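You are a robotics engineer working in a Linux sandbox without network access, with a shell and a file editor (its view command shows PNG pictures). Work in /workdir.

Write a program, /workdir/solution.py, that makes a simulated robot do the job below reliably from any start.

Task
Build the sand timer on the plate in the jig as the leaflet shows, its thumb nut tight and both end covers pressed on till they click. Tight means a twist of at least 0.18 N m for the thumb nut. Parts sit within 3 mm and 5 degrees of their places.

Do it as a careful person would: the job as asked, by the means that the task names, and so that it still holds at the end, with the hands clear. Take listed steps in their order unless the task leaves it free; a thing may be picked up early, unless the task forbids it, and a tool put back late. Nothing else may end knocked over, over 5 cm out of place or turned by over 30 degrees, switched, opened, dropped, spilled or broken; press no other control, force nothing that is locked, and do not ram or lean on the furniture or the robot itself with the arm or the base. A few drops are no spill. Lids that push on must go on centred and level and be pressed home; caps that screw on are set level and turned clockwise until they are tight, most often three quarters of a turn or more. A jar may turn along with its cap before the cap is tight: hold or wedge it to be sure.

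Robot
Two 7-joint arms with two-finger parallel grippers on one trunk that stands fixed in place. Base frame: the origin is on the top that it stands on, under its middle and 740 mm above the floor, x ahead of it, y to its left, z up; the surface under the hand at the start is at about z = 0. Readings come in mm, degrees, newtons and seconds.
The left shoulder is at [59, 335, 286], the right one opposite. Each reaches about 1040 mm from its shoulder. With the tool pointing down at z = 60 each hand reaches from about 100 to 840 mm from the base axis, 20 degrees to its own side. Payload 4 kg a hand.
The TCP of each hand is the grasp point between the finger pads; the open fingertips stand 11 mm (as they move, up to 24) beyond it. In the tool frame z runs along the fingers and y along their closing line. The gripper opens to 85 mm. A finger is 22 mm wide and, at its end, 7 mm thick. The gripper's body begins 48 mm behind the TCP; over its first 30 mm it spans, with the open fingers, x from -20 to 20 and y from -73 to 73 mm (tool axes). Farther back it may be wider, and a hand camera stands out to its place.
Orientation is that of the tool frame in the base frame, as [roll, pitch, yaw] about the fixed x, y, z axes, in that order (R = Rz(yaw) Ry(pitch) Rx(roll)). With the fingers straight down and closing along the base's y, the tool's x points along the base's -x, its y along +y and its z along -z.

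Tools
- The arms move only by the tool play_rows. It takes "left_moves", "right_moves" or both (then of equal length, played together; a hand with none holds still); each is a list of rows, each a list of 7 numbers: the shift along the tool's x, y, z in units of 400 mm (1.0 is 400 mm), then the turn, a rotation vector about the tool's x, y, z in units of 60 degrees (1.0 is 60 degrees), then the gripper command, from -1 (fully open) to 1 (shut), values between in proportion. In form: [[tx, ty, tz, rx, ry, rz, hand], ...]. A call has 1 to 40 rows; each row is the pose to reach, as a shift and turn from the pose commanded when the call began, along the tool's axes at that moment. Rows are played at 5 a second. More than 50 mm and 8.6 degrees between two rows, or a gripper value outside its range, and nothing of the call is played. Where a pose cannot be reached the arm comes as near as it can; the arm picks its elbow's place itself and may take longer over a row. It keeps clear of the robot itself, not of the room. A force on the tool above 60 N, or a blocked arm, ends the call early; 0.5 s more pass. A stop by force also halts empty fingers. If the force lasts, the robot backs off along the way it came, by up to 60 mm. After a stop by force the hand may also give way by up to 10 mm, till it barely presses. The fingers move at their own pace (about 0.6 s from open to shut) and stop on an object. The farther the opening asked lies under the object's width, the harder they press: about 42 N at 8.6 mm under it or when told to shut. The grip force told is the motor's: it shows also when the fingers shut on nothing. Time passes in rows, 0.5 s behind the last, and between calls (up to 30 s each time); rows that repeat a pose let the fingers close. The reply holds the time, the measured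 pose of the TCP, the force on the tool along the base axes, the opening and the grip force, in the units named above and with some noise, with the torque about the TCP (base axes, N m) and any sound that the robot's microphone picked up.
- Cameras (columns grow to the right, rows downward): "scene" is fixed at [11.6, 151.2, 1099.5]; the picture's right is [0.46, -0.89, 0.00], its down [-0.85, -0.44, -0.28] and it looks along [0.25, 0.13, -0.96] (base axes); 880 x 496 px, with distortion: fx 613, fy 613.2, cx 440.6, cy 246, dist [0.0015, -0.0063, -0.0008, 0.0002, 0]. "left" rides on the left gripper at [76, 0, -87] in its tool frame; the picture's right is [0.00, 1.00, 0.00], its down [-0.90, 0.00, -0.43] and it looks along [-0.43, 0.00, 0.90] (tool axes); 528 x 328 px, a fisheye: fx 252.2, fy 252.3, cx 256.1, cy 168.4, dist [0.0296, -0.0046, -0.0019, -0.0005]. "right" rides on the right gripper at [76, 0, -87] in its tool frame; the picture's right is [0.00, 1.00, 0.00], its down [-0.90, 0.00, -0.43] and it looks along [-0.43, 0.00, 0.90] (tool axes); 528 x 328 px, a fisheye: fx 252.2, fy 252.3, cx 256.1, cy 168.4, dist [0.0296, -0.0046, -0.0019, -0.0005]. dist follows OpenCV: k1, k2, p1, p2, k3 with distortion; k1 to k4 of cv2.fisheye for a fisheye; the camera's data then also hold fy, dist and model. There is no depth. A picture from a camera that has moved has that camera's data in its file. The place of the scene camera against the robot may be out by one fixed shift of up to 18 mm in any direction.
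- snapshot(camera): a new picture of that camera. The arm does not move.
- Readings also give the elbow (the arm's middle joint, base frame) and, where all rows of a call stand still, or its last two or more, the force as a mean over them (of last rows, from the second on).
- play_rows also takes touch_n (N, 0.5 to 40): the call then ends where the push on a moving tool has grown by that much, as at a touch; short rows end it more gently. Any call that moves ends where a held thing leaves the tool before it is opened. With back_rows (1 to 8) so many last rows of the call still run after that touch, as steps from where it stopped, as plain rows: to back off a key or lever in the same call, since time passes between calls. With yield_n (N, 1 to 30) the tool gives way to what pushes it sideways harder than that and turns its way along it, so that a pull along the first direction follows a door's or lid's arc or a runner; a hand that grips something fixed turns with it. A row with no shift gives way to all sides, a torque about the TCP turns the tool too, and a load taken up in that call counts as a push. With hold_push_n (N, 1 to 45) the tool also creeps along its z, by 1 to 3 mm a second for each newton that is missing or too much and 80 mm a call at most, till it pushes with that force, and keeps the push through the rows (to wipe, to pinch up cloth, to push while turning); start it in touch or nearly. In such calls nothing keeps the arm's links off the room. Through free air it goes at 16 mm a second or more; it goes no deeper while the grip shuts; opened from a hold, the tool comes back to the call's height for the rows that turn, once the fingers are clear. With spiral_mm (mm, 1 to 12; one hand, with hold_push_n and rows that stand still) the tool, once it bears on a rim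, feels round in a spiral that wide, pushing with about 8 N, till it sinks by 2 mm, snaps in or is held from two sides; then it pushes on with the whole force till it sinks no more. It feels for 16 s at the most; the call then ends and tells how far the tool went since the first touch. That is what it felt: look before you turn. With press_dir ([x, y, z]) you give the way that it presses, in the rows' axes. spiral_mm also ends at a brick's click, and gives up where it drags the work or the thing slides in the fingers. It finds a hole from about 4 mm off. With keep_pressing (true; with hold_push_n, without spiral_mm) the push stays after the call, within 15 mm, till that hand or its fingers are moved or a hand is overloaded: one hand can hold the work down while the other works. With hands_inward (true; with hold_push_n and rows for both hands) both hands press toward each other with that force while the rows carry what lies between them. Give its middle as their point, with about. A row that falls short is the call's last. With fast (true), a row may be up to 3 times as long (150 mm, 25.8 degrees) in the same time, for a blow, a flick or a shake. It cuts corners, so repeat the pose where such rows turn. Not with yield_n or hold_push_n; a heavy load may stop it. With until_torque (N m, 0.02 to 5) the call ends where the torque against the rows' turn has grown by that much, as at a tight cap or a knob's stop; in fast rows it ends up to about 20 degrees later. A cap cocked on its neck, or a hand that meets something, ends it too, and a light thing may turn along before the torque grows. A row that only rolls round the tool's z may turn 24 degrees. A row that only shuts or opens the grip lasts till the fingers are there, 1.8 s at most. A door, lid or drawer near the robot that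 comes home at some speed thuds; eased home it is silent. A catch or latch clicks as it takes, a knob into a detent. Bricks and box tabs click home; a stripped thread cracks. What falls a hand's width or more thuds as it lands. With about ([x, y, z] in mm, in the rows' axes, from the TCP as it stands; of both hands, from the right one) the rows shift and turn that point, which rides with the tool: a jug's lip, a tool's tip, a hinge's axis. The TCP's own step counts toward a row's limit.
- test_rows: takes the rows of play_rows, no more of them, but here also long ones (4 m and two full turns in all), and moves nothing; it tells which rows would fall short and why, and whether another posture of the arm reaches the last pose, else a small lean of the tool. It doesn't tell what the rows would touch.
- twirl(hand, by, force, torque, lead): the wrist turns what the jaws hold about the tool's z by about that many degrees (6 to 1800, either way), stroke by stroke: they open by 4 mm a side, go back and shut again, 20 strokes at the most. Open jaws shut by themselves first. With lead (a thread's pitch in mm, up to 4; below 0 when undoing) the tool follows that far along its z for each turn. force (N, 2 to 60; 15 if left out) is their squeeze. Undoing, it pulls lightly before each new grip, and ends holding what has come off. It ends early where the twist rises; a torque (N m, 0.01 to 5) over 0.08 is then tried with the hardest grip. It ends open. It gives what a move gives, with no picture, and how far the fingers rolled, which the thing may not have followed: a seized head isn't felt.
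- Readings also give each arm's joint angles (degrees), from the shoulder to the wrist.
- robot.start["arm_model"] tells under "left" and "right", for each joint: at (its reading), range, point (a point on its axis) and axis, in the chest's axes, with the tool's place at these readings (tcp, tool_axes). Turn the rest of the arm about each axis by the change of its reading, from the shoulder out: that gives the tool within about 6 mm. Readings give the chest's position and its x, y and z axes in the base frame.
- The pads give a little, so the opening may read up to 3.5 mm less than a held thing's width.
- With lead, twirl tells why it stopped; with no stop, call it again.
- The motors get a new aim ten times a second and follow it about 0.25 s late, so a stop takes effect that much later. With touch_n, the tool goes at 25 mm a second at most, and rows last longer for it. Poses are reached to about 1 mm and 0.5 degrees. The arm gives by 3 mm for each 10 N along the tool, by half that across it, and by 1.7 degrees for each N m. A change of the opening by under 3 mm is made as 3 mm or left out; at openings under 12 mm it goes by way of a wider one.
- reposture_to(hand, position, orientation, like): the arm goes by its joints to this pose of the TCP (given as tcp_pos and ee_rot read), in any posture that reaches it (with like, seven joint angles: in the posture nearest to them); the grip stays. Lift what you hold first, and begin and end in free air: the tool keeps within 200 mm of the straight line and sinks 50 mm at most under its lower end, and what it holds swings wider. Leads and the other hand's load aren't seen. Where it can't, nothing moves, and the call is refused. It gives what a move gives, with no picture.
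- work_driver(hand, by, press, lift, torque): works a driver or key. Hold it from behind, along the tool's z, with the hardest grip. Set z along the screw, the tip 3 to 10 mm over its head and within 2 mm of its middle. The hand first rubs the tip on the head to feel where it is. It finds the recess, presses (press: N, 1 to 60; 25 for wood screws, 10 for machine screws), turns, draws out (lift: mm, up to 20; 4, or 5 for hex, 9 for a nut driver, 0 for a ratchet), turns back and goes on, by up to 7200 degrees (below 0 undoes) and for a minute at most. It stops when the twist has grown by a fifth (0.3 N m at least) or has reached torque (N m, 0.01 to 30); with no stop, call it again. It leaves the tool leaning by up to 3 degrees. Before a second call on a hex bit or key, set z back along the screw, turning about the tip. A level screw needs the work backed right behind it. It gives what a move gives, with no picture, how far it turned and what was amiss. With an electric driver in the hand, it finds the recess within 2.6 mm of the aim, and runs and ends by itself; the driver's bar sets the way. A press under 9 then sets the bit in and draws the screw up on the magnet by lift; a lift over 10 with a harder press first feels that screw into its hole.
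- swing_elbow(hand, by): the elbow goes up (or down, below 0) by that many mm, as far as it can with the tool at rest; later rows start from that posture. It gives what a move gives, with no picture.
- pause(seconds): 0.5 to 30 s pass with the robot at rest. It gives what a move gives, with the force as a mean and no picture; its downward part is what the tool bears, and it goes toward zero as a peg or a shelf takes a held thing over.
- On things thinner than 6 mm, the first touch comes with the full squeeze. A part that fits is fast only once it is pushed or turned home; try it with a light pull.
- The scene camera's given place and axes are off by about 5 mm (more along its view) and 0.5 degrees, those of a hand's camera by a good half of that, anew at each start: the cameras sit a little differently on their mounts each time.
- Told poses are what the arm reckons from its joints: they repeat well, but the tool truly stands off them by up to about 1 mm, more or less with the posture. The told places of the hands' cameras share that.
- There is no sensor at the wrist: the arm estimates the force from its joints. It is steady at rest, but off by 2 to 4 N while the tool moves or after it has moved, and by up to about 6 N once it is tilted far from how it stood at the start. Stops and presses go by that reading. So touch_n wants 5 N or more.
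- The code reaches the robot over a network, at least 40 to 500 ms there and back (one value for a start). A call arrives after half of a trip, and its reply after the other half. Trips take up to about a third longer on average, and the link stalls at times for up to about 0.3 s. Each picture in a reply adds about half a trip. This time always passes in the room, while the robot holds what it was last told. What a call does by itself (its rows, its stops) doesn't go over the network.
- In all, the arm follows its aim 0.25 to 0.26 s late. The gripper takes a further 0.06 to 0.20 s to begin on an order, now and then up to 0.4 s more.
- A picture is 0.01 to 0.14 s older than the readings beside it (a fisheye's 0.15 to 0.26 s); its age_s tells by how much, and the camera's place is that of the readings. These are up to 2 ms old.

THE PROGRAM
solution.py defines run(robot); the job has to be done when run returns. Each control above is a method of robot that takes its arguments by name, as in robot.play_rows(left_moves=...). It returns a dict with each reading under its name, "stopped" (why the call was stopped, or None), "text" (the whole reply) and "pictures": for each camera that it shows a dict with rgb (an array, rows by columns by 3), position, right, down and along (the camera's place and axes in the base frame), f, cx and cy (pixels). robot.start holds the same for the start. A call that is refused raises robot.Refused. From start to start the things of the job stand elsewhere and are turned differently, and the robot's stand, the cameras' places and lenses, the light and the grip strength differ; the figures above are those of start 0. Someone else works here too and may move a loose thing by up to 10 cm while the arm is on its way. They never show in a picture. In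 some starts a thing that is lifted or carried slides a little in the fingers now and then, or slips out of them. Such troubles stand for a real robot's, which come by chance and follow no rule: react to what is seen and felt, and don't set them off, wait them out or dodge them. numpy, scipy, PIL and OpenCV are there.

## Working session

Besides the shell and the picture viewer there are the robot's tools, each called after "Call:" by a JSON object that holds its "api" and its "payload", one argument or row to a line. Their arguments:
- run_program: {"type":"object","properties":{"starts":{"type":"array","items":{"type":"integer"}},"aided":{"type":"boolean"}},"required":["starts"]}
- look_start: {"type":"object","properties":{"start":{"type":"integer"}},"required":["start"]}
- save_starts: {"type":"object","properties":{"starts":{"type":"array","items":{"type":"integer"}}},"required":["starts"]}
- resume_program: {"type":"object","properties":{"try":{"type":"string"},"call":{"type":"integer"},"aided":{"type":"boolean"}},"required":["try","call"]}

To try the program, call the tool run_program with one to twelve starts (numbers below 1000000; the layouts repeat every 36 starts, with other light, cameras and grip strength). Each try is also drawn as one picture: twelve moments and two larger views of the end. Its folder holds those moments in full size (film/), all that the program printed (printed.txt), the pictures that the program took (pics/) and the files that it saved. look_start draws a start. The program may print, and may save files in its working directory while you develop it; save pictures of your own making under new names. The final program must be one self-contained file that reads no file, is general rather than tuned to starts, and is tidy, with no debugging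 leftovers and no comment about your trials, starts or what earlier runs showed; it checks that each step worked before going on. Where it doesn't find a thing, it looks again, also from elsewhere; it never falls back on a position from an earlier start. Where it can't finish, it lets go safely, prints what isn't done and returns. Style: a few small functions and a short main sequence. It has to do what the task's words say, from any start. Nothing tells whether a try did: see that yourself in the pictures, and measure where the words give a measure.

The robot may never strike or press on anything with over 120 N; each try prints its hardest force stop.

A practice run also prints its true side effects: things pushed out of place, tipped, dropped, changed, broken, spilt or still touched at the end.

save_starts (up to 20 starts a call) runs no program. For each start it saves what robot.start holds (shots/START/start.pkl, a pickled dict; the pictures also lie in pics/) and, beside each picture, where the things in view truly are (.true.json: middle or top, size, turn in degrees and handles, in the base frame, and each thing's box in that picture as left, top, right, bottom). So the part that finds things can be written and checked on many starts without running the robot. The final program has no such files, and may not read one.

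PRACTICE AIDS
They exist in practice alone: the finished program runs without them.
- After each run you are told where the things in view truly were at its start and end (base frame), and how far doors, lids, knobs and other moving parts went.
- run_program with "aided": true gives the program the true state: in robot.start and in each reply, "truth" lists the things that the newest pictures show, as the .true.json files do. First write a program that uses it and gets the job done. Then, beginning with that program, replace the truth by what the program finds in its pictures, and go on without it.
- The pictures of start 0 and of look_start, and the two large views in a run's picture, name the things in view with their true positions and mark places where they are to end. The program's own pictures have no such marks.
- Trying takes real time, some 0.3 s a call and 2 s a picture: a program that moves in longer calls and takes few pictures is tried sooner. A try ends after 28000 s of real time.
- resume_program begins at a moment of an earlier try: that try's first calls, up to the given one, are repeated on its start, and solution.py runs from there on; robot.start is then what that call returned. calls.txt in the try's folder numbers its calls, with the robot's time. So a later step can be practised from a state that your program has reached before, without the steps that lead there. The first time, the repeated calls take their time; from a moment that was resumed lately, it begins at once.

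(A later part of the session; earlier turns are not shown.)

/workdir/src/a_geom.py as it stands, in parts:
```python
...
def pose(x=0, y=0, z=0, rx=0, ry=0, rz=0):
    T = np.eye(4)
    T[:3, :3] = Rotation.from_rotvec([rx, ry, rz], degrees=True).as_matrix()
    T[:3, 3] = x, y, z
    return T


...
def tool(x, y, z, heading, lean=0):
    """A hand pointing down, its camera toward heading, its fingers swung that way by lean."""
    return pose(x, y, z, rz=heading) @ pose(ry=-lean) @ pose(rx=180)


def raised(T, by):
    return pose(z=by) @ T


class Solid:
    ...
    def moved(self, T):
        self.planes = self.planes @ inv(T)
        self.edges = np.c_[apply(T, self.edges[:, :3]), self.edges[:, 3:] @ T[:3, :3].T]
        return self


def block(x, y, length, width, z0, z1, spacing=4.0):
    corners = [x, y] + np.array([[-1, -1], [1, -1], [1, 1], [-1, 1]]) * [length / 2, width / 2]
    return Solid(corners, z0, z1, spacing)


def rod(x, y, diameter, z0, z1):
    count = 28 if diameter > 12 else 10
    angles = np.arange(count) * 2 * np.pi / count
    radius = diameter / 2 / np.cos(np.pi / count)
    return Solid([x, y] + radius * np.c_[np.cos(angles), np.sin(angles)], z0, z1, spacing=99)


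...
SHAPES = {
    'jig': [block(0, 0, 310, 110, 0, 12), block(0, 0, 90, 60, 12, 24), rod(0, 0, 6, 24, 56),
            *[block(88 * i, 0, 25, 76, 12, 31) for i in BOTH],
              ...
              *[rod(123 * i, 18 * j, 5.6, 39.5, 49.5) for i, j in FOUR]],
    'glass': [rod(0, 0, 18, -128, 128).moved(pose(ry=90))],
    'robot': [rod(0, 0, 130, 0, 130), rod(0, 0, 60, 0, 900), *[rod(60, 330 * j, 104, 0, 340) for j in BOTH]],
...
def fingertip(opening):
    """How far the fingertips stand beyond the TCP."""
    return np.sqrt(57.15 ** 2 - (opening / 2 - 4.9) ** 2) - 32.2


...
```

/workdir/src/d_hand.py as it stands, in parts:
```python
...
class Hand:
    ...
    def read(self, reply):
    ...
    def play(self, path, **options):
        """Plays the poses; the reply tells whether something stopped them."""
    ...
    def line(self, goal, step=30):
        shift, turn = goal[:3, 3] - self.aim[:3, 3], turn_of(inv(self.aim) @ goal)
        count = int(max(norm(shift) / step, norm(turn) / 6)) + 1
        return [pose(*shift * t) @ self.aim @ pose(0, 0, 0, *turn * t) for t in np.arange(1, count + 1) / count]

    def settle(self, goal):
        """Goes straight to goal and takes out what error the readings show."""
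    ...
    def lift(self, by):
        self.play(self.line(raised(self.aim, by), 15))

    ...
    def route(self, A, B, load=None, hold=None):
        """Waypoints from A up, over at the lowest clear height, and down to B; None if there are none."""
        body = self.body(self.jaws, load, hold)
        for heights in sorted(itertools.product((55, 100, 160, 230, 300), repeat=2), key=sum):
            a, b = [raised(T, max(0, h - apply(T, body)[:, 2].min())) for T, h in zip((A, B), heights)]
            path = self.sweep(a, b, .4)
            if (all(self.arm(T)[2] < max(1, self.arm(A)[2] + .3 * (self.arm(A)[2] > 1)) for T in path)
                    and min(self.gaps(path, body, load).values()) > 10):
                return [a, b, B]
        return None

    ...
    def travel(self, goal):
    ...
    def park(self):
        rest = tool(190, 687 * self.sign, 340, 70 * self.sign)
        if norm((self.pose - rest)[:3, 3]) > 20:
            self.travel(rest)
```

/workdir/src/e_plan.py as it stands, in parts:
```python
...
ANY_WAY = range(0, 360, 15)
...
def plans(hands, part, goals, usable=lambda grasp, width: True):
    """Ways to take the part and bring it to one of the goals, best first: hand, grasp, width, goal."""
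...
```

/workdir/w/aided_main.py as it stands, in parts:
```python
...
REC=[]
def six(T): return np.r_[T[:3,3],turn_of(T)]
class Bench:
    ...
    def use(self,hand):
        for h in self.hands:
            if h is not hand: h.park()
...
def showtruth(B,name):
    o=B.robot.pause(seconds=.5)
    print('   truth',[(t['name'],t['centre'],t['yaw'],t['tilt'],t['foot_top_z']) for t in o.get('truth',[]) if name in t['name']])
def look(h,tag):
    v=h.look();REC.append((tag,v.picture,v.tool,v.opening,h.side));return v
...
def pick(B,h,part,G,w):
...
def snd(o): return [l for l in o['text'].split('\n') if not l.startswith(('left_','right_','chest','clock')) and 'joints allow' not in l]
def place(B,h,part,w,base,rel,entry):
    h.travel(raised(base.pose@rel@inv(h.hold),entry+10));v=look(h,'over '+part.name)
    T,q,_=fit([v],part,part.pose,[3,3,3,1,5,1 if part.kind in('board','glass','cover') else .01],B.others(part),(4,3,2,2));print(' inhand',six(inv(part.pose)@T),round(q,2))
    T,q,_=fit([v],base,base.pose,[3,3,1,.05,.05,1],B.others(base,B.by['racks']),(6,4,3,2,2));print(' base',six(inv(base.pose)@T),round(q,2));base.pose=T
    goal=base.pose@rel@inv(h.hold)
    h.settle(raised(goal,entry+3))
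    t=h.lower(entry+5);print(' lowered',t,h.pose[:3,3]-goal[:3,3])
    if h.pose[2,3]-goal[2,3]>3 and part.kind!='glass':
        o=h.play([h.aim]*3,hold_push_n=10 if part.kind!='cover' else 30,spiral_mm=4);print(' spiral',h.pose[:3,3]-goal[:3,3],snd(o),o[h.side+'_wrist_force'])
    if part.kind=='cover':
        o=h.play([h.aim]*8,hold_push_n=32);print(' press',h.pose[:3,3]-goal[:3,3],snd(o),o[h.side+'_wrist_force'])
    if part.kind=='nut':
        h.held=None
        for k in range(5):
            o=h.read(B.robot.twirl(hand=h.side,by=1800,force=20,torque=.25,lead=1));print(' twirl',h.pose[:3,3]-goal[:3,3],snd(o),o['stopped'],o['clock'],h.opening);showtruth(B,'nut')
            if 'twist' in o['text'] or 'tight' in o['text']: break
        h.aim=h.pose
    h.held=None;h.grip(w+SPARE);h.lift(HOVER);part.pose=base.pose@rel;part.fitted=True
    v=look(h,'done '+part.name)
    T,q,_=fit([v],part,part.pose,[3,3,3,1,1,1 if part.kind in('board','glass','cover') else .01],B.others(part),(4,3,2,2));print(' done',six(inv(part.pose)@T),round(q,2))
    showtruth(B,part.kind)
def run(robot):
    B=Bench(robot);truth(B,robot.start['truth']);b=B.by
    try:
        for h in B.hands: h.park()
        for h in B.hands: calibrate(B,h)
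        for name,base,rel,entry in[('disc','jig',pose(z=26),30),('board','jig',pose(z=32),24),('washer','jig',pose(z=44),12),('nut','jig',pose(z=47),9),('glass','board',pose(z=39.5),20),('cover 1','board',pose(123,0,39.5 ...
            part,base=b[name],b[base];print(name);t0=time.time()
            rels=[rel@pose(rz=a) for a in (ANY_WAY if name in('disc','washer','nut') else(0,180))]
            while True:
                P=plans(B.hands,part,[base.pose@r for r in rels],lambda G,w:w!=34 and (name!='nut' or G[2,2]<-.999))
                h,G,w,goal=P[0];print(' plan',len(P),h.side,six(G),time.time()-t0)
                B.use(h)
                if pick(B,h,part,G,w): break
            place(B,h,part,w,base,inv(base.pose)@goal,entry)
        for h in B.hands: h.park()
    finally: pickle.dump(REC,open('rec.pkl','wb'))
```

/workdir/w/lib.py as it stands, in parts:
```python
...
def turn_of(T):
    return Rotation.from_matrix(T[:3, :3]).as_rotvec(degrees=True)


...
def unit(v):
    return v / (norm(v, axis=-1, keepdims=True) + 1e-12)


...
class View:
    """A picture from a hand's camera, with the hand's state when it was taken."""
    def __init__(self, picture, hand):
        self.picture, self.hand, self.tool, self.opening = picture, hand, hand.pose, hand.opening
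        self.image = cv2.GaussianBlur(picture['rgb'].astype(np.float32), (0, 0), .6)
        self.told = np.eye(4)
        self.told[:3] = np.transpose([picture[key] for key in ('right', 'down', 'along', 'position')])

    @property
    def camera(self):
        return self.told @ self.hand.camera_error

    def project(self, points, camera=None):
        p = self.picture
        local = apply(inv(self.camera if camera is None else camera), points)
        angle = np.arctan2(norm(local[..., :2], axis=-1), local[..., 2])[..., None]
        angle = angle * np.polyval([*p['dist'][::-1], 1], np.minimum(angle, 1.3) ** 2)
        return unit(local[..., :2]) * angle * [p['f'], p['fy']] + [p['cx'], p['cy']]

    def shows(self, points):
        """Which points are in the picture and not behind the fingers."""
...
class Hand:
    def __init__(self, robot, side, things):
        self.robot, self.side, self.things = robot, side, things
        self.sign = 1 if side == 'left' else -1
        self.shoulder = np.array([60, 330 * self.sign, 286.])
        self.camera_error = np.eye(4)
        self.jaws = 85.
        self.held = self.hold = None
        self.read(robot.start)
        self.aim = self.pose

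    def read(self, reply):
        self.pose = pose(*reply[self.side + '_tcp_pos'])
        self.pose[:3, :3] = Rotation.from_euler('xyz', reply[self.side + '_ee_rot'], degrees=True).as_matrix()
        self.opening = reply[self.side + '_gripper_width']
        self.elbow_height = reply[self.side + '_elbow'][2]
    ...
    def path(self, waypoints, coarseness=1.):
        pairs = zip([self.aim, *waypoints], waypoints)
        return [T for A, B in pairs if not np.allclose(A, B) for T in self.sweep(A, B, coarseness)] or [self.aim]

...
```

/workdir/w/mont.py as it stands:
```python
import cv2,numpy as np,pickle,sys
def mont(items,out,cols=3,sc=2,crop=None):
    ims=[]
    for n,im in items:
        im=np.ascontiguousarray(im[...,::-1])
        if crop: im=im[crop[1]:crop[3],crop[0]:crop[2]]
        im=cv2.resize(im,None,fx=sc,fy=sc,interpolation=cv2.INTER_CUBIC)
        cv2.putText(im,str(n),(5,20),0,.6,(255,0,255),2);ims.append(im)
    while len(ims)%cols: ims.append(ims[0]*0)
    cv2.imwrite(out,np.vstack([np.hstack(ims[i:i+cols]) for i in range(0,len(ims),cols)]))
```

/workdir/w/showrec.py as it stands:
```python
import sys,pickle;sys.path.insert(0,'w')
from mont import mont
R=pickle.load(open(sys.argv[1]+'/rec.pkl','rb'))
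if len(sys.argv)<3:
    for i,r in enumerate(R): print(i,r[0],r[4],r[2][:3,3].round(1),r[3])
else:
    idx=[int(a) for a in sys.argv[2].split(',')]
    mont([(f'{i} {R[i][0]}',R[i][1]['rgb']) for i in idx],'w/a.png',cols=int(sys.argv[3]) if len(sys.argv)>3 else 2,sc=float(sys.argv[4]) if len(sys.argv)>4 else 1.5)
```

```bash
cd /workdir && python3 - <<'E'
s=open('src/a_geom.py').read()
s=s.replace("'glass': [rod(0, 0, 18, -128, 128).moved(pose(ry=90))],","'glass': [block(0, 0, 256, 17, -8.5, 8.5)],")
s=s.replace("block(0, 0, 90, 60, 12, 24), rod(0, 0, 6, 24, 56)","block(0, 0, 90, 60, 12, 24), rod(0, 0, 6, 26, 56)")
open('src/a_geom.py','w').write(s)
s=open('src/d_hand.py').read()
s=s.replace("itertools.product((55, 100, 160, 230, 300), repeat=2), key=sum)","itertools.product((115, 170, 230, 300, 55), repeat=2), key=lambda h: sum(h) + 500 * h.count(55))")
open('src/d_hand.py','w').write(s)
s=open('w/aided_main.py').read()
s=s[:s.index('def run(robot)')]
s+='''
def run(robot):
    B=Bench(robot);b=B.by;L,Rr=B.hands
    import json
    b['jig'].pose=b['racks'].pose=pose(370,210,0,rz=-90);b['leaflet'].pose=pose(611,284,0,rz=-98);b['board'].pose=pose(370,210,32,rz=90)
    b['glass'].pose=pose(440,-49,9,rz=-162);b['cover 1'].pose=pose(187,172,0,rz=116);b['cover 2'].pose=pose(451,-125,0,rz=162)
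    L.camera_error=pose(-2.24,-1.11,-1.64,-0.06,-0.05,0.04);Rr.camera_error=pose(-0.06,0.2,-1.57,-0.17,-0.28,-0.13)
    try:
        for name,base,rel,entry in[('glass','board',pose(z=39.5),20),('cover 1','board',pose(123,0,39.5),10)]:
            part,base=b[name],b[base];print(name);t0=time.time()
            rels=[rel@pose(rz=a) for a in (ANY_WAY if name in('disc','washer','nut') else(0,180))]
            while True:
                P=plans(B.hands,part,[base.pose@r for r in rels],lambda G,w:w!=34 and (name!='nut' or G[2,2]<-.999))
                h,G,w,goal=P[0];print(' plan',len(P),h.side,six(G),time.time()-t0)
                B.use(h)
                if pick(B,h,part,G,w): break
            place(B,h,part,w,base,inv(base.pose)@goal,entry)
        for h in B.hands: h.park()
    finally: pickle.dump(REC,open('rec.pkl','wb'))
'''
s=s.replace("""    if h.pose[2,3]-goal[2,3]>3 and part.kind!='glass':""","""    look(h,'lowered')
    if h.pose[2,3]-goal[2,3]>7 and part.kind!='glass':""")
s=s.replace("hold_push_n=10 if part.kind!='cover' else 30","hold_push_n=8")
s=s.replace("""        o=h.play([h.aim]*8,hold_push_n=32);print(' press',h.pose[:3,3]-goal[:3,3],snd(o),o[h.side+'_wrist_force'])
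""","""        for f in(6,10,14,18,24,30):
            o=h.play([h.aim]*8,hold_push_n=f);print(' press',f,h.pose[:3,3]-goal[:3,3],snd(o),o[h.side+'_wrist_force']);look(h,'press');showtruth(B,'board');showtruth(B,'cover')
            if 'click' in o['text'] or h.pose[2,3]-goal[2,3]<-3: break
""")
open('w/res1.py','w').write(s)
E
cat src/a_geom.py src/b_things.py src/d_hand.py src/e_plan.py w/res1.py > solution.py
```

```text
(no output)
```

Call:
{"api": "resume_program", "payload": {
  "try": "010_start0",
  "call": 147,
  "aided": true
}}

```text
start 0: the program crashed; ended at 555 s after 82 calls; force stops 0; side effects: none; picture: runs/011_start0/film.png
truly, at the start (base frame, mm): spacer disc middle [235.0, 358.0, 16.0], turned -90.0 degrees; brass washer middle [235.0, 292.0, 15.0], turned -90.0 degrees; scale board middle [295.0, 568.0, 25.0], turned -124.0 degrees; sand glass middle [440.0, -49.0, 9.0], turned -162.0 degrees; thumb nut middle [165.0, 250.0, 6.0], turned 176.0 degrees; end cover middle [187.0, 172.0, 9.0], turned 116.0 degrees; end cover middle [451.0, -125.0, 9.0], turned 162.0 degrees; wall plate middle [370.0, 210.0, 34.0], turned -90.0 degrees; leaflet middle [611.0, 284.0, 133.0], turned -98.0 degrees
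truly, at the end (base frame, mm): scale board middle [370.0, 210.0, 57.0], turned 90.0 degrees; sand glass middle [370.0, 211.0, 71.0], turned 90.0 degrees; thumb nut middle [370.0, 210.0, 52.0], turned -152.0 degrees; end cover middle [370.0, 333.0, 81.0], turned 91.0 degrees; wall plate middle [370.0, 210.0, 34.0], turned -90.0 degrees; leaflet middle [611.0, 284.0, 133.0], turned -98.0 degrees
.69
   truth [('sand glass', [370.0, 208.0, 71.0], 90.0, 0, [62.0, 80.0])]
cover 1
 plan 10 right [ -0.04   0.    25.74 179.01  -0.    18.82] 0.32076334953308105
 hover [ 0.74 -0.92 -0.01  0.01  0.02 -0.55] 0.7
 low False [-0.22  0.26 -0.63]
 grip 52.0
 gripped [-0.19 -1.21  0.    0.    0.    0.44] 0.72
 hold [-0.54 -1.29  0.64  0.01  0.02  0.19]
 inhand [-0.25 -0.09 -0.99  0.1  -2.06  0.13] 0.54
 base [ 1.74 -1.24  0.11  0.    0.   -0.44] 0.7
 lowered True [0.28 0.46 9.8 ]
 spiral [ 0.98 -0.24  0.3 ] ['the right tool went since the first touch: [0.6, -1.0, -9.2]', 'stopped in row 3 (right hand): it sank and bears again, or is held from two sides; the commanded pose is now the measured one'] [-0.2, -1.6, 2.7]
 press 6 [1.08 0.66 0.3 ] [] [0.0, -2.7, 5.1]
   truth [('scale board', [370.0, 210.0, 58.0], 90.0, 1, [31.0, 85.0])]
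   truth [('end cover', [371.0, 334.0, 80.0], 90.0, 0, [72.0, 89.0]), ('end cover', [451.0, -125.0, 9.0], 162.0, 0, [0.0, 17.0])]
 press 10 [ 1.08  3.26 -1.3 ] [] [-0.2, -1.8, 8.6]
   truth [('scale board', [370.0, 213.0, 64.0], 90.0, 4, [29.0, 98.0])]
   truth [('end cover', [371.0, 337.0, 79.0], 90.0, 0, [70.0, 87.0]), ('end cover', [451.0, -125.0, 9.0], 162.0, 0, [0.0, 17.0])]
 press 14 [ 1.08  4.26 -1.7 ] [] [-0.4, -2.4, 13.5]
   truth [('scale board', [370.0, 213.0, 65.0], 90.0, 5, [29.0, 101.0])]
   truth [('end cover', [371.0, 338.0, 78.0], 90.0, 0, [70.0, 87.0]), ('end cover', [451.0, -125.0, 9.0], 162.0, 0, [0.0, 17.0])]
 press 18 [ 1.18  8.56 -4.7 ] [] [-0.4, -0.6, 16.0]
   truth [('scale board', [370.0, 217.0, 73.0], 90.0, 10, [25.0, 121.0])]
   truth [('end cover', [371.0, 343.0, 76.0], 90.0, 5, [66.0, 86.0]), ('end cover', [451.0, -125.0, 9.0], 162.0, 0, [0.0, 17.0])]
 done [-0.49  0.69 -0.29  0.3  -0.09  0.65] 0.74
   truth [('end cover', [370.0, 333.0, 81.0], 91.0, 0, [72.0, 89.0]), ('end cover', [451.0, -125.0, 9.0], 162.0, 0, [0.0, 17.0])]
Traceback (most recent call last):
  File "solution.py", line 606, in run
    for h in B.hands: h.park()
                      ~~~~~~^^
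  File "solution.py", line 442, in park
    self.travel(rest)
    ~~~~~~~~~~~^^^^^^
  File "solution.py", line 426, in travel
    raise Trouble('there is no clear way for the hand')
<run_path>.Trouble: there is no clear way for the hand
```

```bash
cd /workdir && head -12 runs/011_start0/printed.txt; python3 w/showrec.py runs/011_start0; python3 w/showrec.py runs/011_start0 2,3,7,8,9,13
```

```text
glass
 plan 13 left [-36.   -0.   18.8   0.  180.    0. ] 0.28763604164123535
 hover [ 0.97  1.07 -0.    0.   -0.02  0.54] 0.79
 low False [0.35 0.27 0.31]
 grip 18.0
 gripped [ 0.07  0.55  0.   -0.    0.    0.39] 0.73
 hold [ 0.34  1.16 -0.13  0.4  -0.12  0.33]
 inhand [ 0.69 -0.72 -0.41 -0.    0.03 -0.24] 0.81
 base [-0.8   0.3   0.28  0.   -0.    0.36] 0.86
 lowered False [-0.55 -0.8  -1.3 ]
 done [ 0.79  0.41 -1.43  0.    0.12 -0.47] 0.69
   truth [('sand glass', [370.0, 208.0, 71.0], 90.0, 0, [62.0, 80.0])]
0 hover glass left [474.3 -38.1  73.2] 27.6
1 gripped glass left [473.6 -38.3  28. ] 18.0
2 over glass left [371.2 173.6 120.5] 18.0
3 lowered left [370.3 172.   89.5] 18.0
4 done glass left [370.8 172.  133.7] 26.8
5 hover cover 1 right [187.1 171.2  70.7] 61.2
6 gripped cover 1 right [187.3 173.3  25.1] 52.0
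7 over cover 1 right [367.7 332.7 117.1] 52.0
8 lowered right [370.1 334.9 106.8] 52.0
9 press right [370.9 335.1  97.3] 52.0
10 press right [371.  337.8  95.7] 52.0
11 press right [370.9 338.8  95.2] 52.0
12 press right [371.  343.1  92.2] 52.0
13 done cover 1 right [370.9 339.4 121.9] 61.2
```

View /workdir/w/a.png

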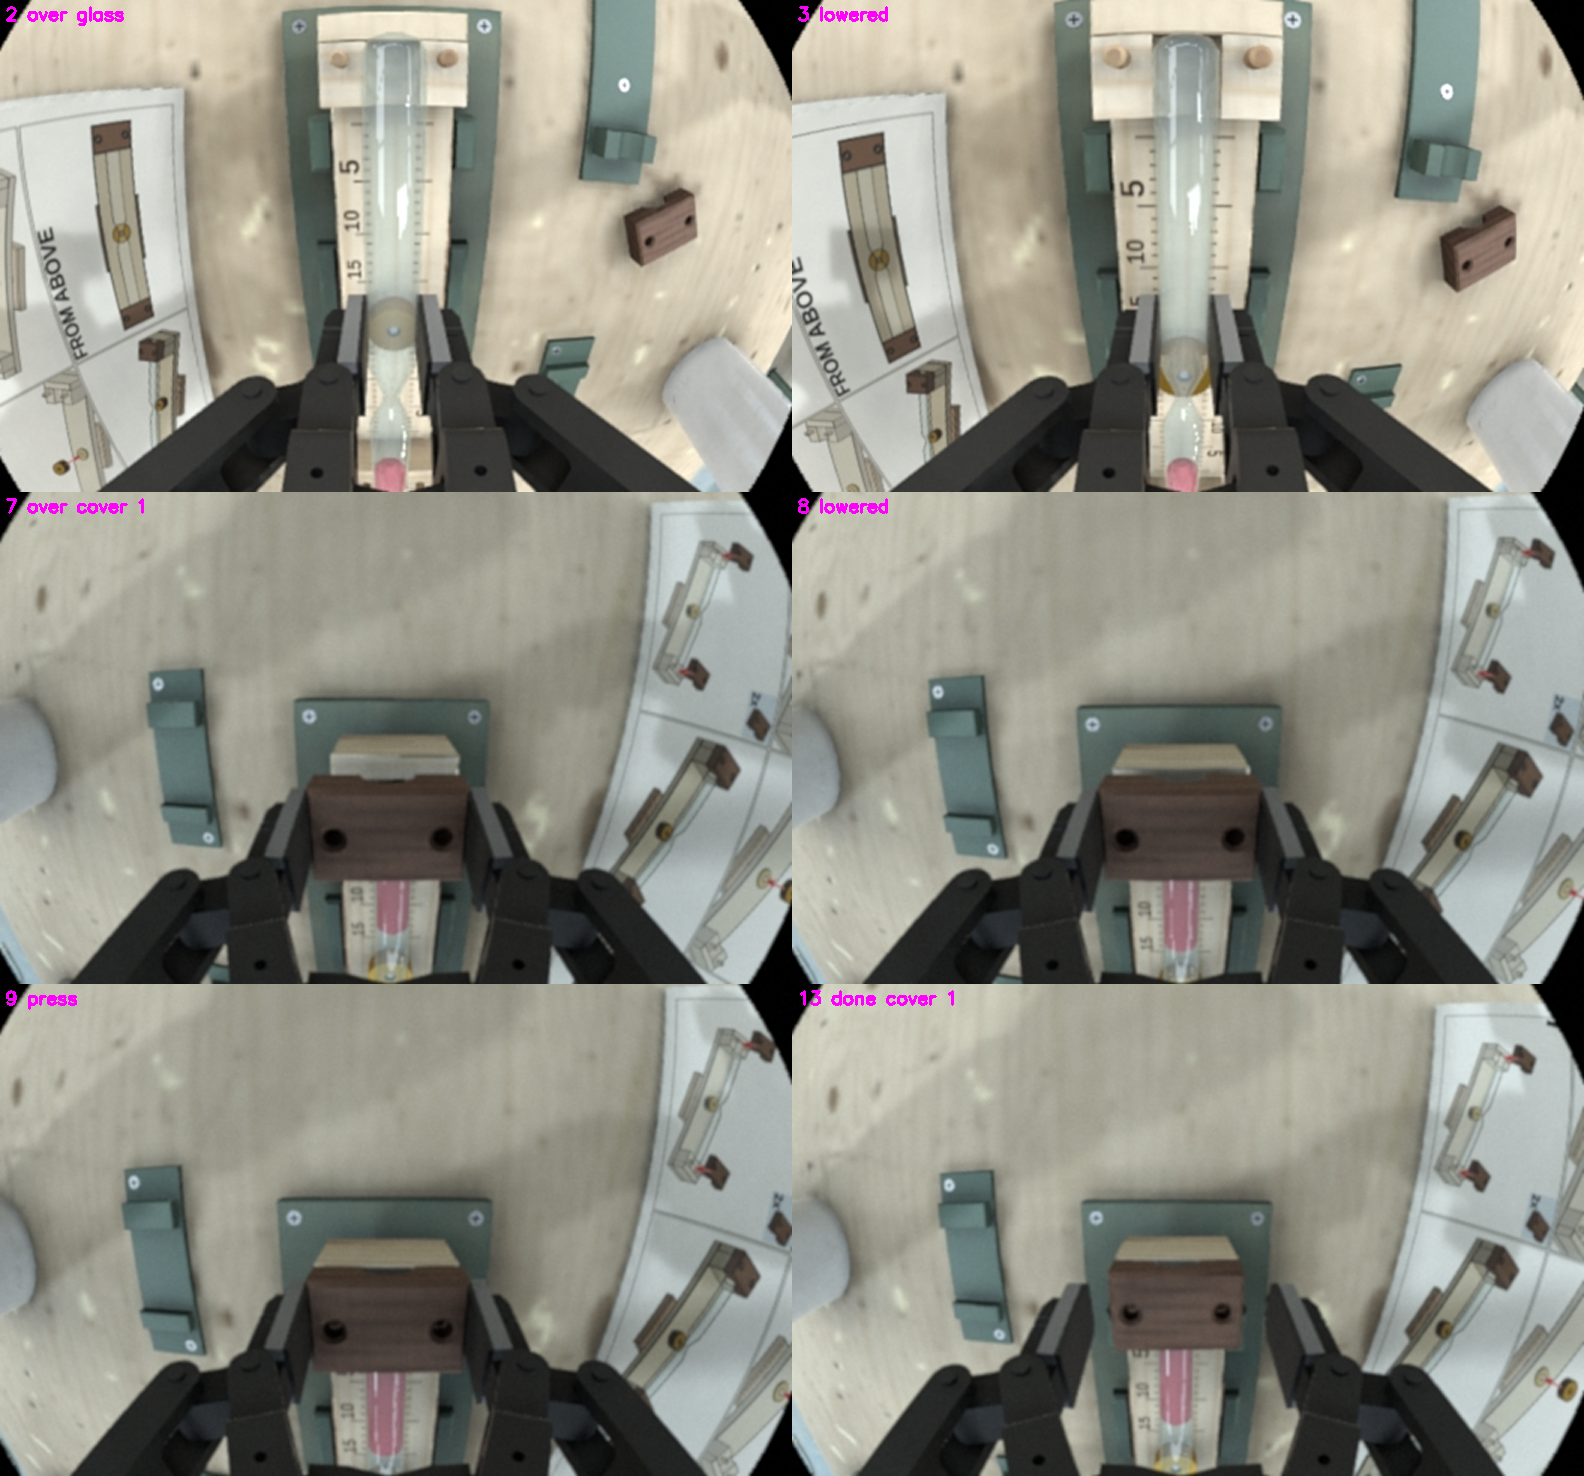

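```bash
cd /workdir && tail -28 runs/011_start0/calls.txt; python3 - <<'E'
import json,glob,numpy as np
for s in range(36):
    th={}
    for f in glob.glob(f'shots/{s}/pics/*.true.json'):
        for t in json.load(open(f))['things']: th[t['name']]=t
    j=th['wall plate'];l=th.get('leaflet')
    print(s,j['centre'][:2],j['yaw'],l and l['centre'][:2],l and l['yaw'],end=' | ' if s%2==0 else '\n')
E
```

```text
202 518.3 s pause
203 518.4 s snapshot
204 524.9 s play_rows
205 527.1 s play_rows
206 528.2 s pause
207 528.4 s snapshot
208 529.6 s pause
209 530.7 s pause
210 533.0 s play_rows
211 534.1 s pause
212 534.3 s snapshot
213 535.5 s pause
214 536.6 s pause
215 538.9 s play_rows
216 540.0 s pause
217 540.1 s snapshot
218 541.3 s pause
219 542.5 s pause
220 544.7 s play_rows
221 545.9 s pause
222 546.0 s snapshot
223 547.2 s pause
224 548.4 s pause
225 550.9 s play_rows
226 552.4 s play_rows
227 553.5 s pause
228 553.6 s snapshot
229 554.8 s pause
0 [370.0, 210.0] -90.0 [611.0, 284.0] -98.0 | 1 [370.0, 60.0] -90.0 [685.0, 7.0] -90.0
2 [320.0, 10.0] -90.0 [615.0, 74.0] -94.0 | 3 [510.0, -20.0] 180.0 [575.0, -290.0] -179.0
4 [370.0, 160.0] -90.0 [662.0, 140.0] -96.0 | 5 [370.0, 110.0] -90.0 [638.0, 11.0] -102.0
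6 [320.0, 110.0] -90.0 [574.0, 58.0] -84.0 | 7 [320.0, 210.0] -90.0 [576.0, 117.0] -102.0
8 [370.0, 210.0] -90.0 [569.0, 173.0] -82.0 | 9 [510.0, -20.0] -180.0 [590.0, -261.0] -165.0
10 [370.0, 160.0] -90.0 [656.0, 160.0] -86.0 | 11 [370.0, 160.0] -90.0 [604.0, 26.0] -93.0
12 [370.0, 60.0] -90.0 [677.0, 105.0] -89.0 | 13 [320.0, 60.0] -90.0 [624.0, -5.0] -87.0
14 [540.0, 70.0] 0.0 [423.0, 354.0] -2.0 | 15 [370.0, 110.0] -90.0 [631.0, 97.0] -91.0
16 [270.0, 110.0] -90.0 [535.0, 162.0] -92.0 | 17 [320.0, 210.0] -90.0 [554.0, 316.0] -90.0
18 [460.0, -70.0] -180.0 [561.0, -297.0] -180.0 | 19 [320.0, 60.0] -90.0 [552.0, -73.0] -93.0
20 [270.0, 10.0] -90.0 [477.0, -109.0] -86.0 | 21 [540.0, 70.0] 0.0 [437.0, 341.0] -9.0
22 [370.0, 110.0] -90.0 [662.0, 208.0] -89.0 | 23 [370.0, 110.0] -90.0 [604.0, 51.0] -81.0
24 [360.0, -70.0] 180.0 [368.0, -368.0] -178.0 | 25 [320.0, 210.0] -90.0 [545.0, 192.0] -90.0
26 [320.0, 160.0] -90.0 [569.0, 138.0] -92.0 | 27 [370.0, 60.0] -90.0 [580.0, 128.0] -91.0
28 [320.0, 10.0] -90.0 [551.0, -60.0] -100.0 | 29 [320.0, 60.0] -90.0 [541.0, -24.0] -89.0
30 [590.0, 20.0] 0.0 [639.0, 284.0] -7.0 | 31 [370.0, -40.0] -90.0 [644.0, 35.0] -102.0
32 [370.0, 160.0] -90.0 [640.0, 172.0] -89.0 | 33 [370.0, 60.0] -90.0 [620.0, 143.0] -90.0
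34 [370.0, 160.0] -90.0 [653.0, 71.0] -90.0 | 35 [540.0, 70.0] 0.0 [647.0, 330.0] -11.0
```

```bash
cd /workdir && python3 - <<'E'
s=open('w/res1.py').read()
s=s[:s.index('def run(robot)')]
s=s.replace("for f in(6,10,14,18,24,30):","for f in():").replace("hold_push_n=8","hold_push_n=5")
s+='''
def both(B,n,**o):
    rows={}
    for h in B.hands: rows.update(h.rows([h.aim]*n))
    r=B.robot.play_rows(**rows,**o)
    for h in B.hands: h.read(r);h.aim=h.pose
    return r
def st(B,tag,o):
    print(tag,[(h.pose[:3,3],o[h.side+'_wrist_force']) for h in B.hands],snd(o),o['clock'])
def run(robot):
    B=Bench(robot);b=B.by;L,Rr=B.hands
    b['jig'].pose=b['racks'].pose=pose(370,210,0,rz=-90);b['leaflet'].pose=pose(611,284,0,rz=-98);b['board'].pose=pose(370,210,32,rz=90)
    b['cover 2'].pose=pose(451,-125,0,rz=162)
    L.camera_error=pose(-2.24,-1.11,-1.64,-0.06,-0.05,0.04);Rr.camera_error=pose(-0.06,0.2,-1.57,-0.17,-0.28,-0.13)
    Rr.jaws=61;Rr.play(Rr.line(pose(-10,-30,40)@Rr.aim))
    try:
        for name,base,rel,entry in[('cover 2','board',pose(-123,0,39.5),10)]:
            part,base=b[name],b[base];print(name);t0=time.time()
            rels=[rel@pose(rz=a) for a in (ANY_WAY if name in('disc','washer','nut') else(0,180))]
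            while True:
                P=plans(B.hands,part,[base.pose@r for r in rels],lambda G,w:w!=34 and (name!='nut' or G[2,2]<-.999))
                h,G,w,goal=P[0];print(' plan',len(P),h.side,six(G),time.time()-t0)
                B.use(h)
                if pick(B,h,part,G,w): break
            place(B,h,part,w,base,inv(base.pose)@goal,entry)
        for h,y in ((Rr,87),(L,333)):
            h.jaws=14;h.travel(tool(370,y,89+fingertip(14)+30,0));look(h,'above');h.settle(raised(h.aim,-27))
        o=both(B,8,hold_push_n=5);st(B,'both',o);B.robot.snapshot(camera='scene');showtruth(B,'cover');showtruth(B,'board')
        for h in(L,Rr):
            for f in(10,15,20,25,30,35,40,45):
                o=h.play([h.aim]*8,hold_push_n=f);st(B,h.side+str(f),o)
                if 'click' in o['text']: break
            o=robot.pause(seconds=1);st(B,'pause',o);showtruth(B,'cover');showtruth(B,'board');look(h,'pressed')
        for h in B.hands: h.lift(40);look(h,'after')
        for h in B.hands: h.park()
    finally: pickle.dump(REC,open('rec.pkl','wb'))
'''
open('w/res2.py','w').write(s)
E
cat src/a_geom.py src/b_things.py src/d_hand.py src/e_plan.py w/res2.py > solution.py
```

```text
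(no output)
```

Call:
{"api": "resume_program", "payload": {
  "try": "011_start0",
  "call": 229,
  "aided": true
}}

```text
start 0: the program ran to its end; ended at 679 s after 83 calls; force stops 0; side effects: none; picture: runs/012_start0/film.png
truly, at the start (base frame, mm): spacer disc middle [235.0, 358.0, 16.0], turned -90.0 degrees; brass washer middle [235.0, 292.0, 15.0], turned -90.0 degrees; scale board middle [295.0, 568.0, 25.0], turned -124.0 degrees; sand glass middle [440.0, -49.0, 9.0], turned -162.0 degrees; thumb nut middle [165.0, 250.0, 6.0], turned 176.0 degrees; end cover middle [187.0, 172.0, 9.0], turned 116.0 degrees; end cover middle [451.0, -125.0, 9.0], turned 162.0 degrees; wall plate middle [370.0, 210.0, 34.0], turned -90.0 degrees; leaflet middle [611.0, 284.0, 133.0], turned -98.0 degrees
truly, at the end (base frame, mm): scale board middle [370.0, 210.0, 57.0], turned 90.0 degrees; sand glass middle [370.0, 211.0, 71.0], turned 90.0 degrees; thumb nut middle [370.0, 210.0, 52.0], turned -152.0 degrees; end cover middle [371.0, 333.0, 80.0], turned 90.0 degrees; end cover middle [370.0, 87.0, 80.0], turned -90.0 degrees
0.5, 4.4])] [] 617.1
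left15 [(array([370.8, 333.7, 113.1]), [-3.9, -2.1, 16.7]), (array([369.9,  87.3, 113.9]), [0.2, -0.4, 4.4])] [] 619.4
left20 [(array([370.3, 333.8, 112.2]), [-4.2, -1.7, 19.1]), (array([369.9,  87.3, 113.9]), [0.1, -0.4, 4.4])] ['heard: snap'] 621.7
left25 [(array([370.4, 333.8, 112.1]), [-5.8, -1.8, 26.8]), (array([369.9,  87.3, 113.9]), [0.1, -0.4, 4.7])] [] 623.9
left30 [(array([370.4, 333.8, 112. ]), [-6.3, -1.9, 29.5]), (array([369.9,  87.3, 113.9]), [0.0, -0.4, 4.7])] [] 626.1
left35 [(array([370.4, 333.8, 112. ]), [-7.4, -1.9, 34.6]), (array([369.9,  87.3, 113.9]), [0.0, -0.4, 4.7])] [] 628.4
left40 [(array([370.4, 333.8, 112. ]), [-8.5, -1.9, 39.6]), (array([369.9,  87.3, 113.9]), [0.1, -0.4, 4.7])] [] 630.7
left45 [(array([370.4, 333.8, 111.9]), [-9.5, -1.9, 44.6]), (array([369.9,  87.3, 113.9]), [-0.1, -0.4, 5.0])] [] 632.9
pause [(array([370.4, 333.8, 111.9]), [-9.6, -1.9, 44.6]), (array([369.9,  87.3, 113.9]), [0.0, -0.4, 4.9])] [] 634.5
   truth [('end cover', [371.0, 333.0, 79.0], 90.0, 0, [71.0, 88.0]), ('end cover', [369.0, 87.0, 81.0], -90.0, 0, [73.0, 90.0])]
   truth [('scale board', [370.0, 210.0, 57.0], 90.0, 0, [32.0, 83.0])]
right10 [(array([370.4, 333.8, 111.9]), [-9.7, -2.0, 44.7]), (array([370.2,  87.6, 114. ]), [-1.3, -2.5, 9.8])] [] 640.5
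right15 [(array([370.4, 333.8, 111.9]), [-9.6, -2.1, 44.8]), (array([370.2,  87.4, 113.8]), [-1.8, -3.5, 16.2])] [] 642.8
right20 [(array([370.4, 333.8, 111.9]), [-9.6, -1.9, 44.7]), (array([370.2,  87.3, 112.6]), [-2.6, -4.4, 19.5])] ['heard: snap'] 645.0
right25 [(array([370.4, 333.8, 111.9]), [-9.7, -2.0, 44.7]), (array([370.3,  87.4, 112.6]), [-3.8, -5.8, 24.8])] [] 647.2
right30 [(array([370.4, 333.8, 111.9]), [-9.7, -1.9, 44.6]), (array([370.4,  87.6, 112.5]), [-4.8, -7.1, 30.3])] [] 649.6
right35 [(array([370.4, 333.8, 111.9]), [-9.7, -1.8, 44.5]), (array([370.6,  87.8, 112.5]), [-5.9, -8.5, 35.7])] [] 651.9
right40 [(array([370.4, 333.8, 111.9]), [-9.7, -1.8, 44.6]), (array([371. ,  88.2, 112.7]), [-6.6, -9.6, 41.7])] [] 654.6
right45 [(array([370.4, 333.8, 111.9]), [-9.7, -1.8, 44.5]), (array([371. ,  88.2, 112.6]), [-6.9, -10.8, 45.1])] [] 656.9
pause [(array([370.4, 333.8, 111.9]), [-9.7, -1.7, 44.5]), (array([371. ,  88.2, 112.6]), [-6.9, -10.8, 45.1])] [] 658.5
   truth [('end cover', [371.0, 333.0, 79.0], 90.0, 0, [71.0, 88.0]), ('end cover', [371.0, 87.0, 79.0], -90.0, 0, [71.0, 88.0])]
   truth [('scale board', [371.0, 210.0, 57.0], 90.0, 0, [32.0, 82.0])]
```

```bash
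cd /workdir && head -18 runs/012_start0/printed.txt; python3 w/showrec.py runs/012_start0; python3 w/showrec.py runs/012_start0 5,6,9,10 2 1.3
```

```text
cover 2
 plan 13 right [ -0.    -0.    23.91   0.   180.     0.  ] 0.23534297943115234
 hover [ 0.49 -0.96 -0.02  0.    0.01 -0.02] 0.86
 low False [ 0.07 -0.27  0.01]
 grip 52.0
 gripped [ 0.61 -0.59  0.    0.   -0.   -0.35] 0.73
 hold [ 0.68 -0.84 -0.2  -0.19 -0.09 -0.37]
 inhand [-1.46  1.26  0.33  0.2   1.07 -0.01] 0.76
 base [ 1.89 -0.45  0.68  0.    0.    0.18] 0.85
 lowered True [-0.39 -0.24  9.8 ]
 spiral [-1.99 -2.84 -0.1 ] ['the right tool went since the first touch: [-1.8, -3.0, -9.7]', 'stopped in row 3 (right hand): it sank and bears again, or is held from two sides; the commanded pose is now the measured one'] [1.3, -0.4, 1.9]
 done [ 1.06 -0.8  -0.09  0.08  0.29 -0.11] 0.83
   truth [('end cover', [370.0, 332.0, 81.0], 90.0, 0, [72.0, 89.0]), ('end cover', [370.0, 86.0, 81.0], -90.0, 0, [72.0, 89.0])]
both [(array([370.6, 333.7, 113.4]), [-0.9, -2.3, 5.0]), (array([369.9,  87.3, 113.9]), [0.4, -0.4, 4.5])] [] 612.4
   truth [('end cover', [371.0, 332.0, 81.0], 90.0, 0, [72.0, 89.0]), ('end cover', [370.0, 87.0, 81.0], -90.0, 0, [72.0, 89.0])]
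   truth [('scale board', [370.0, 210.0, 57.0], 90.0, 0, [32.0, 82.0])]
left10 [(array([370.7, 333.7, 113.3]), [-2.3, -2.1, 9.3]), (array([369.9,  87.3, 113.9]), [0.2, -0.5, 4.4])] [] 617.1
left15 [(array([370.8, 333.7, 113.1]), [-3.9, -2.1, 16.7]), (array([369.9,  87.3, 113.9]), [0.2, -0.4, 4.4])] [] 619.4
0 hover cover 2 right [ 451.1 -125.7   70.7] 61.2
1 gripped cover 2 right [ 450.8 -124.1   24.1] 52.0
2 over cover 2 right [370.6  87.5 116.4] 52.0
3 lowered right [371.2  89.5 106.1] 52.0
4 done cover 2 right [369.4  86.6 140.9] 61.2
5 above right [369.7  87.  143.5] 14.0
6 above left [370.  332.7 144.5] 13.6
7 pressed left [370.4 333.8 111.9] 14.4
8 pressed right [371.   88.3 112.6] 13.2
9 after left [369.8 333.6 134.8] 13.6
10 after right [369.3  87.  126.9] 14.0
```

View /workdir/runs/012_start0/film.png

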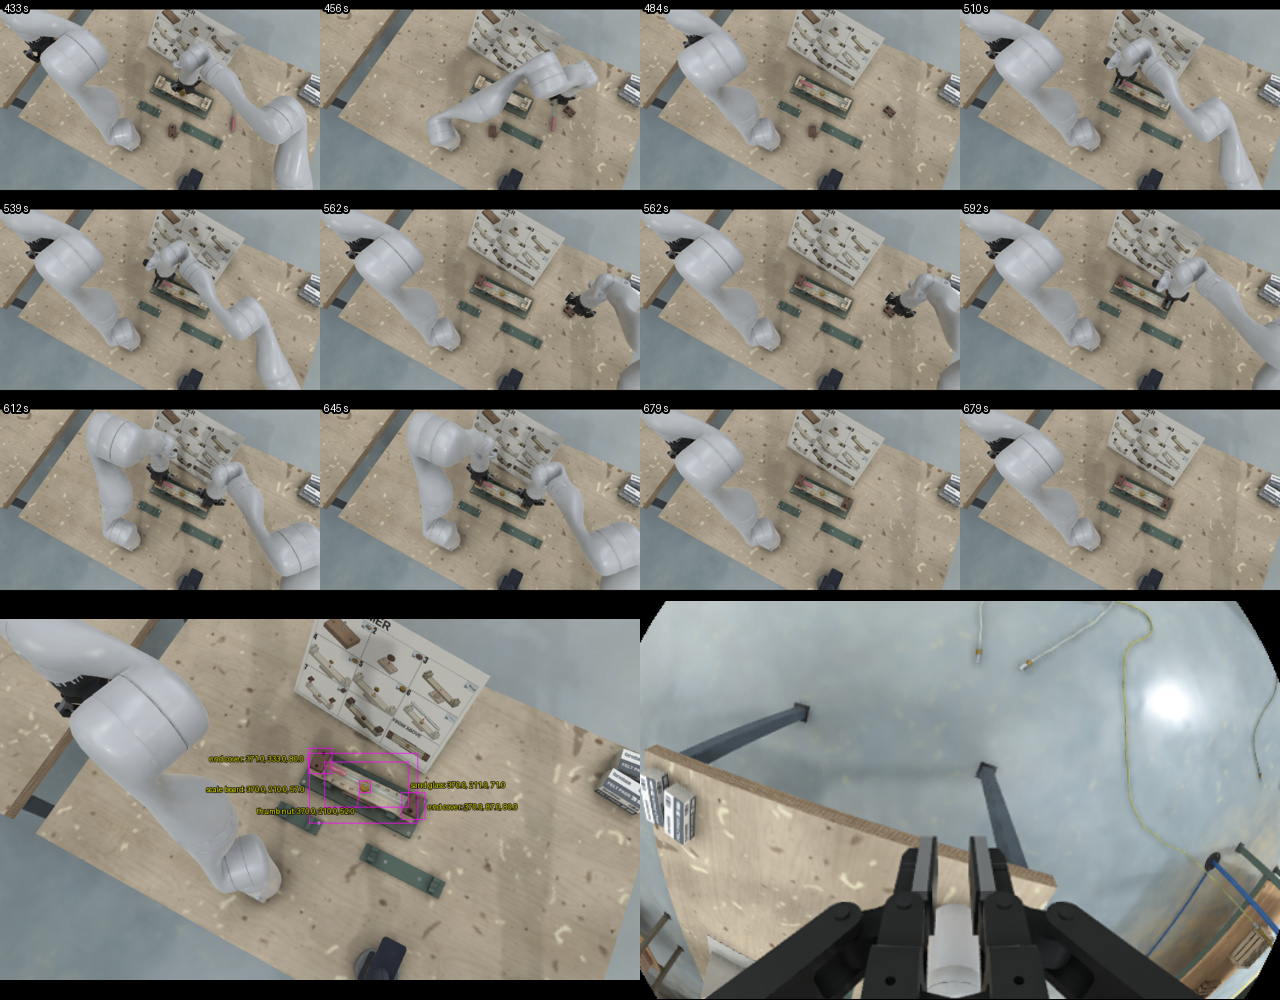

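```bash
cd /workdir && cat > w/t.py <<'E'
import sys,pickle;sys.path.insert(0,'w')
from lib import *
from mont import mont
np.set_printoptions(precision=2,suppress=True)
for run in('012_start0','010_start0'):
  R=pickle.load(open(f'runs/{run}/rec.pkl','rb'))
  for tag,p,T,o,side in R:
    told=np.eye(4);told[:3]=np.transpose([p[k] for k in('right','down','along','position')])
    D=inv(T)@told;print(tag,side,D[:3,3],turn_of(D),p.get('age_s'))
R=pickle.load(open(f'runs/012_start0/rec.pkl','rb'))
a,b=R[1][1]['rgb'],R[2][1]['rgb']
m=np.dstack([a[...,0],b[...,0],b[...,0]]);m=np.clip(m*2.0,0,255).astype('uint8')
mont([('a',a),('b',b),('m',m)],'w/a.png',3,3,(170,160,350,290))
E
python3 w/t.py
```

```text
hover cover 2 right [ 76.15  -1.05 -85.47] [-19.97 -20.02  88.43] 0.177
gripped cover 2 right [ 76.34  -1.11 -85.67] [-20.03 -20.03  88.43] 0.178
over cover 2 right [ 77.3    0.05 -85.73] [-19.97 -19.97  88.43] 0.199
lowered right [ 77.6    0.55 -85.53] [-19.98 -20.03  88.42] 0.203
done cover 2 right [ 77.6    0.2  -85.53] [-19.95 -20.03  88.39] 0.182
above right [ 76.55  -1.3  -85.76] [-19.97 -20.02  88.4 ] 0.199
above left [ 76.     0.68 -86.57] [-20.01 -20.01  88.46] 0.231
pressed left [ 76.16   0.77 -86.83] [-19.93 -20.06  88.46] 0.249
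pressed right [ 76.45  -1.05 -85.63] [-19.95 -19.99  88.4 ] 0.182
after left [ 76.31   0.61 -86.57] [-20.01 -20.02  88.44] 0.216
after right [ 76.45  -0.98 -85.63] [-19.98 -20.02  88.45] 0.202
cal left [ 77.11  -0.43 -86.6 ] [-20.05 -19.98  88.43] 0.248
cal left [ 76.6    0.81 -86.66] [-20.   -20.06  88.42] 0.246
cal left [ 75.74   0.12 -86.6 ] [-19.94 -19.99  88.44] 0.24
cal right [ 75.56  -1.01 -85.57] [-20.04 -20.01  88.39] 0.192
cal right [ 77.33  -0.21 -85.5 ] [-19.96 -20.04  88.41] 0.189
cal right [ 76.41   1.14 -85.54] [-19.96 -19.99  88.42] 0.187
hover disc right [ 75.87  -1.03 -85.8 ] [-19.97 -20.02  88.39] 0.194
gripped disc right [ 76.2   -1.07 -85.73] [-19.95 -20.04  88.37] 0.179
over disc right [ 77.15  -0.25 -85.47] [-19.91 -20.01  88.4 ] 0.177
done disc right [ 77.54  -0.56 -85.74] [-19.89 -20.    88.41] 0.181
hover board left [ 75.53   0.24 -86.96] [-19.87 -20.01  88.41] 0.24
gripped board left [ 75.87   0.48 -86.78] [-19.84 -20.    88.43] 0.221
over board left [ 76.86  -0.14 -86.87] [-19.98 -20.    88.46] 0.239
done board left [ 76.91   0.21 -87.28] [-19.95 -20.03  88.47] 0.227
hover washer right [ 76.     1.11 -85.77] [-19.98 -19.94  88.44] 0.196
gripped washer right [ 76.05   1.   -85.74] [-20.   -20.02  88.41] 0.194
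over washer right [ 77.65  -0.4  -85.9 ] [-19.91 -20.02  88.43] 0.192
done washer right [ 77.42  -0.26 -85.97] [-19.92 -20.01  88.45] 0.177
hover nut right [ 76.76  -0.93 -85.8 ] [-19.91 -20.02  88.42] 0.205
gripped nut right [ 76.99  -0.94 -85.9 ] [-20.01 -20.06  88.46] 0.203
over nut right [ 77.48  -0.38 -85.59] [-19.96 -20.07  88.47] 0.183
done nut right [ 77.43  -0.67 -85.79] [-19.95 -20.01  88.39] 0.181
hover glass left [ 76.31   0.76 -86.67] [-19.97 -20.05  88.42] 0.228
gripped glass left [ 75.82   0.64 -86.8 ] [-19.91 -20.05  88.43] 0.236
over glass left [ 76.81   0.11 -86.73] [-19.96 -20.01  88.48] 0.237
done glass left [ 76.9    0.14 -86.91] [-19.98 -20.01  88.39] 0.222
hover cover 1 right [ 77.13   0.77 -85.53] [-19.9  -19.94  88.45] 0.174
gripped cover 1 right [ 76.87   0.73 -85.79] [-19.91 -19.99  88.46] 0.196
over cover 1 right [ 77.14   0.25 -85.53] [-19.93 -19.94  88.4 ] 0.193
done cover 1 right [ 77.35   0.28 -85.38] [-19.91 -19.98  88.39] 0.183
```

View /workdir/w/a.png

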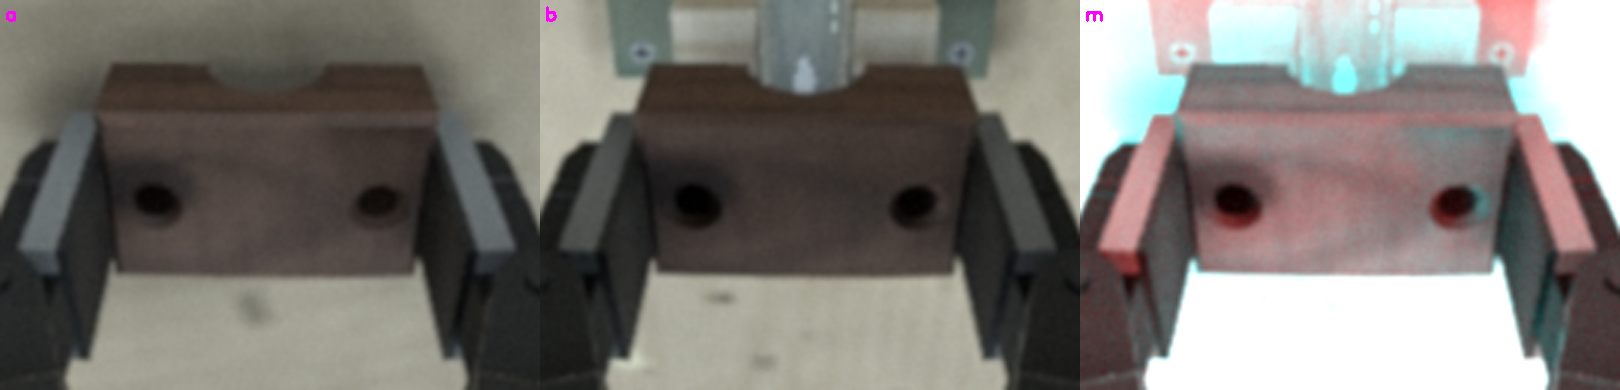

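```bash
cd /workdir && python3 - <<'E'
s=open('src/b_things.py').read()
s=s.replace("""        self.told = np.eye(4)
        self.told[:3] = np.transpose([picture[key] for key in ('right', 'down', 'along', 'position')])
""","").replace("return self.told @ self.hand.camera_error","return self.tool @ self.hand.mount")
open('src/b_things.py','w').write(s)
s=open('src/d_hand.py').read()
s=s.replace("        self.camera_error = np.eye(4)\n","")
s=s.replace("""        self.aim = self.pose

    def read""","""        self.aim = self.pose
        picture, camera = robot.start['pictures'][side], np.eye(4)
        camera[:3] = np.transpose([picture[key] for key in ('right', 'down', 'along', 'position')])
        self.mount = inv(self.pose) @ camera

    def read""")
open('src/d_hand.py','w').write(s)
E
cat src/a_geom.py src/b_things.py src/d_hand.py src/e_plan.py > w/lib.py
cat > w/t.py <<'E'
import sys,pickle;sys.path.insert(0,'w')
from lib import *
from mont import mont
import types
V=pickle.load(open('runs/008_start0/views.pkl','rb'))
def view(p,T,o=85):
    cam=np.eye(4);cam[:3]=np.transpose([p[k] for k in('right','down','along','position')])
    return View(p,types.SimpleNamespace(pose=T,opening=o,mount=inv(T)@cam))
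xs,ys=np.meshgrid(np.arange(1100,-100,-3.),np.arange(900,-800,-3.),indexing='ij');P=np.dstack([xs,ys,0*xs])
acc=np.zeros(P.shape);W=np.zeros(xs.shape);N=0*W
for p,T,s in V[:-1]:
    v=view(p,T);uv=v.project(P).astype('float32');ok=v.shows(P.reshape(-1,3)).reshape(xs.shape)
    w=ok*(unit(v.camera[:3,3]-P)[...,2])**12;acc+=w[...,None]*cv2.remap(v.image,uv[...,0],uv[...,1],1);W+=w;N+=ok
mont([('m',(acc/(W[...,None]+1e-12)).astype('uint8')),('n',np.dstack([N*50]*3).clip(0,255).astype('uint8'))],'w/a.png',2,1.5)
E
python3 w/t.py
```

```text
(no output)
```

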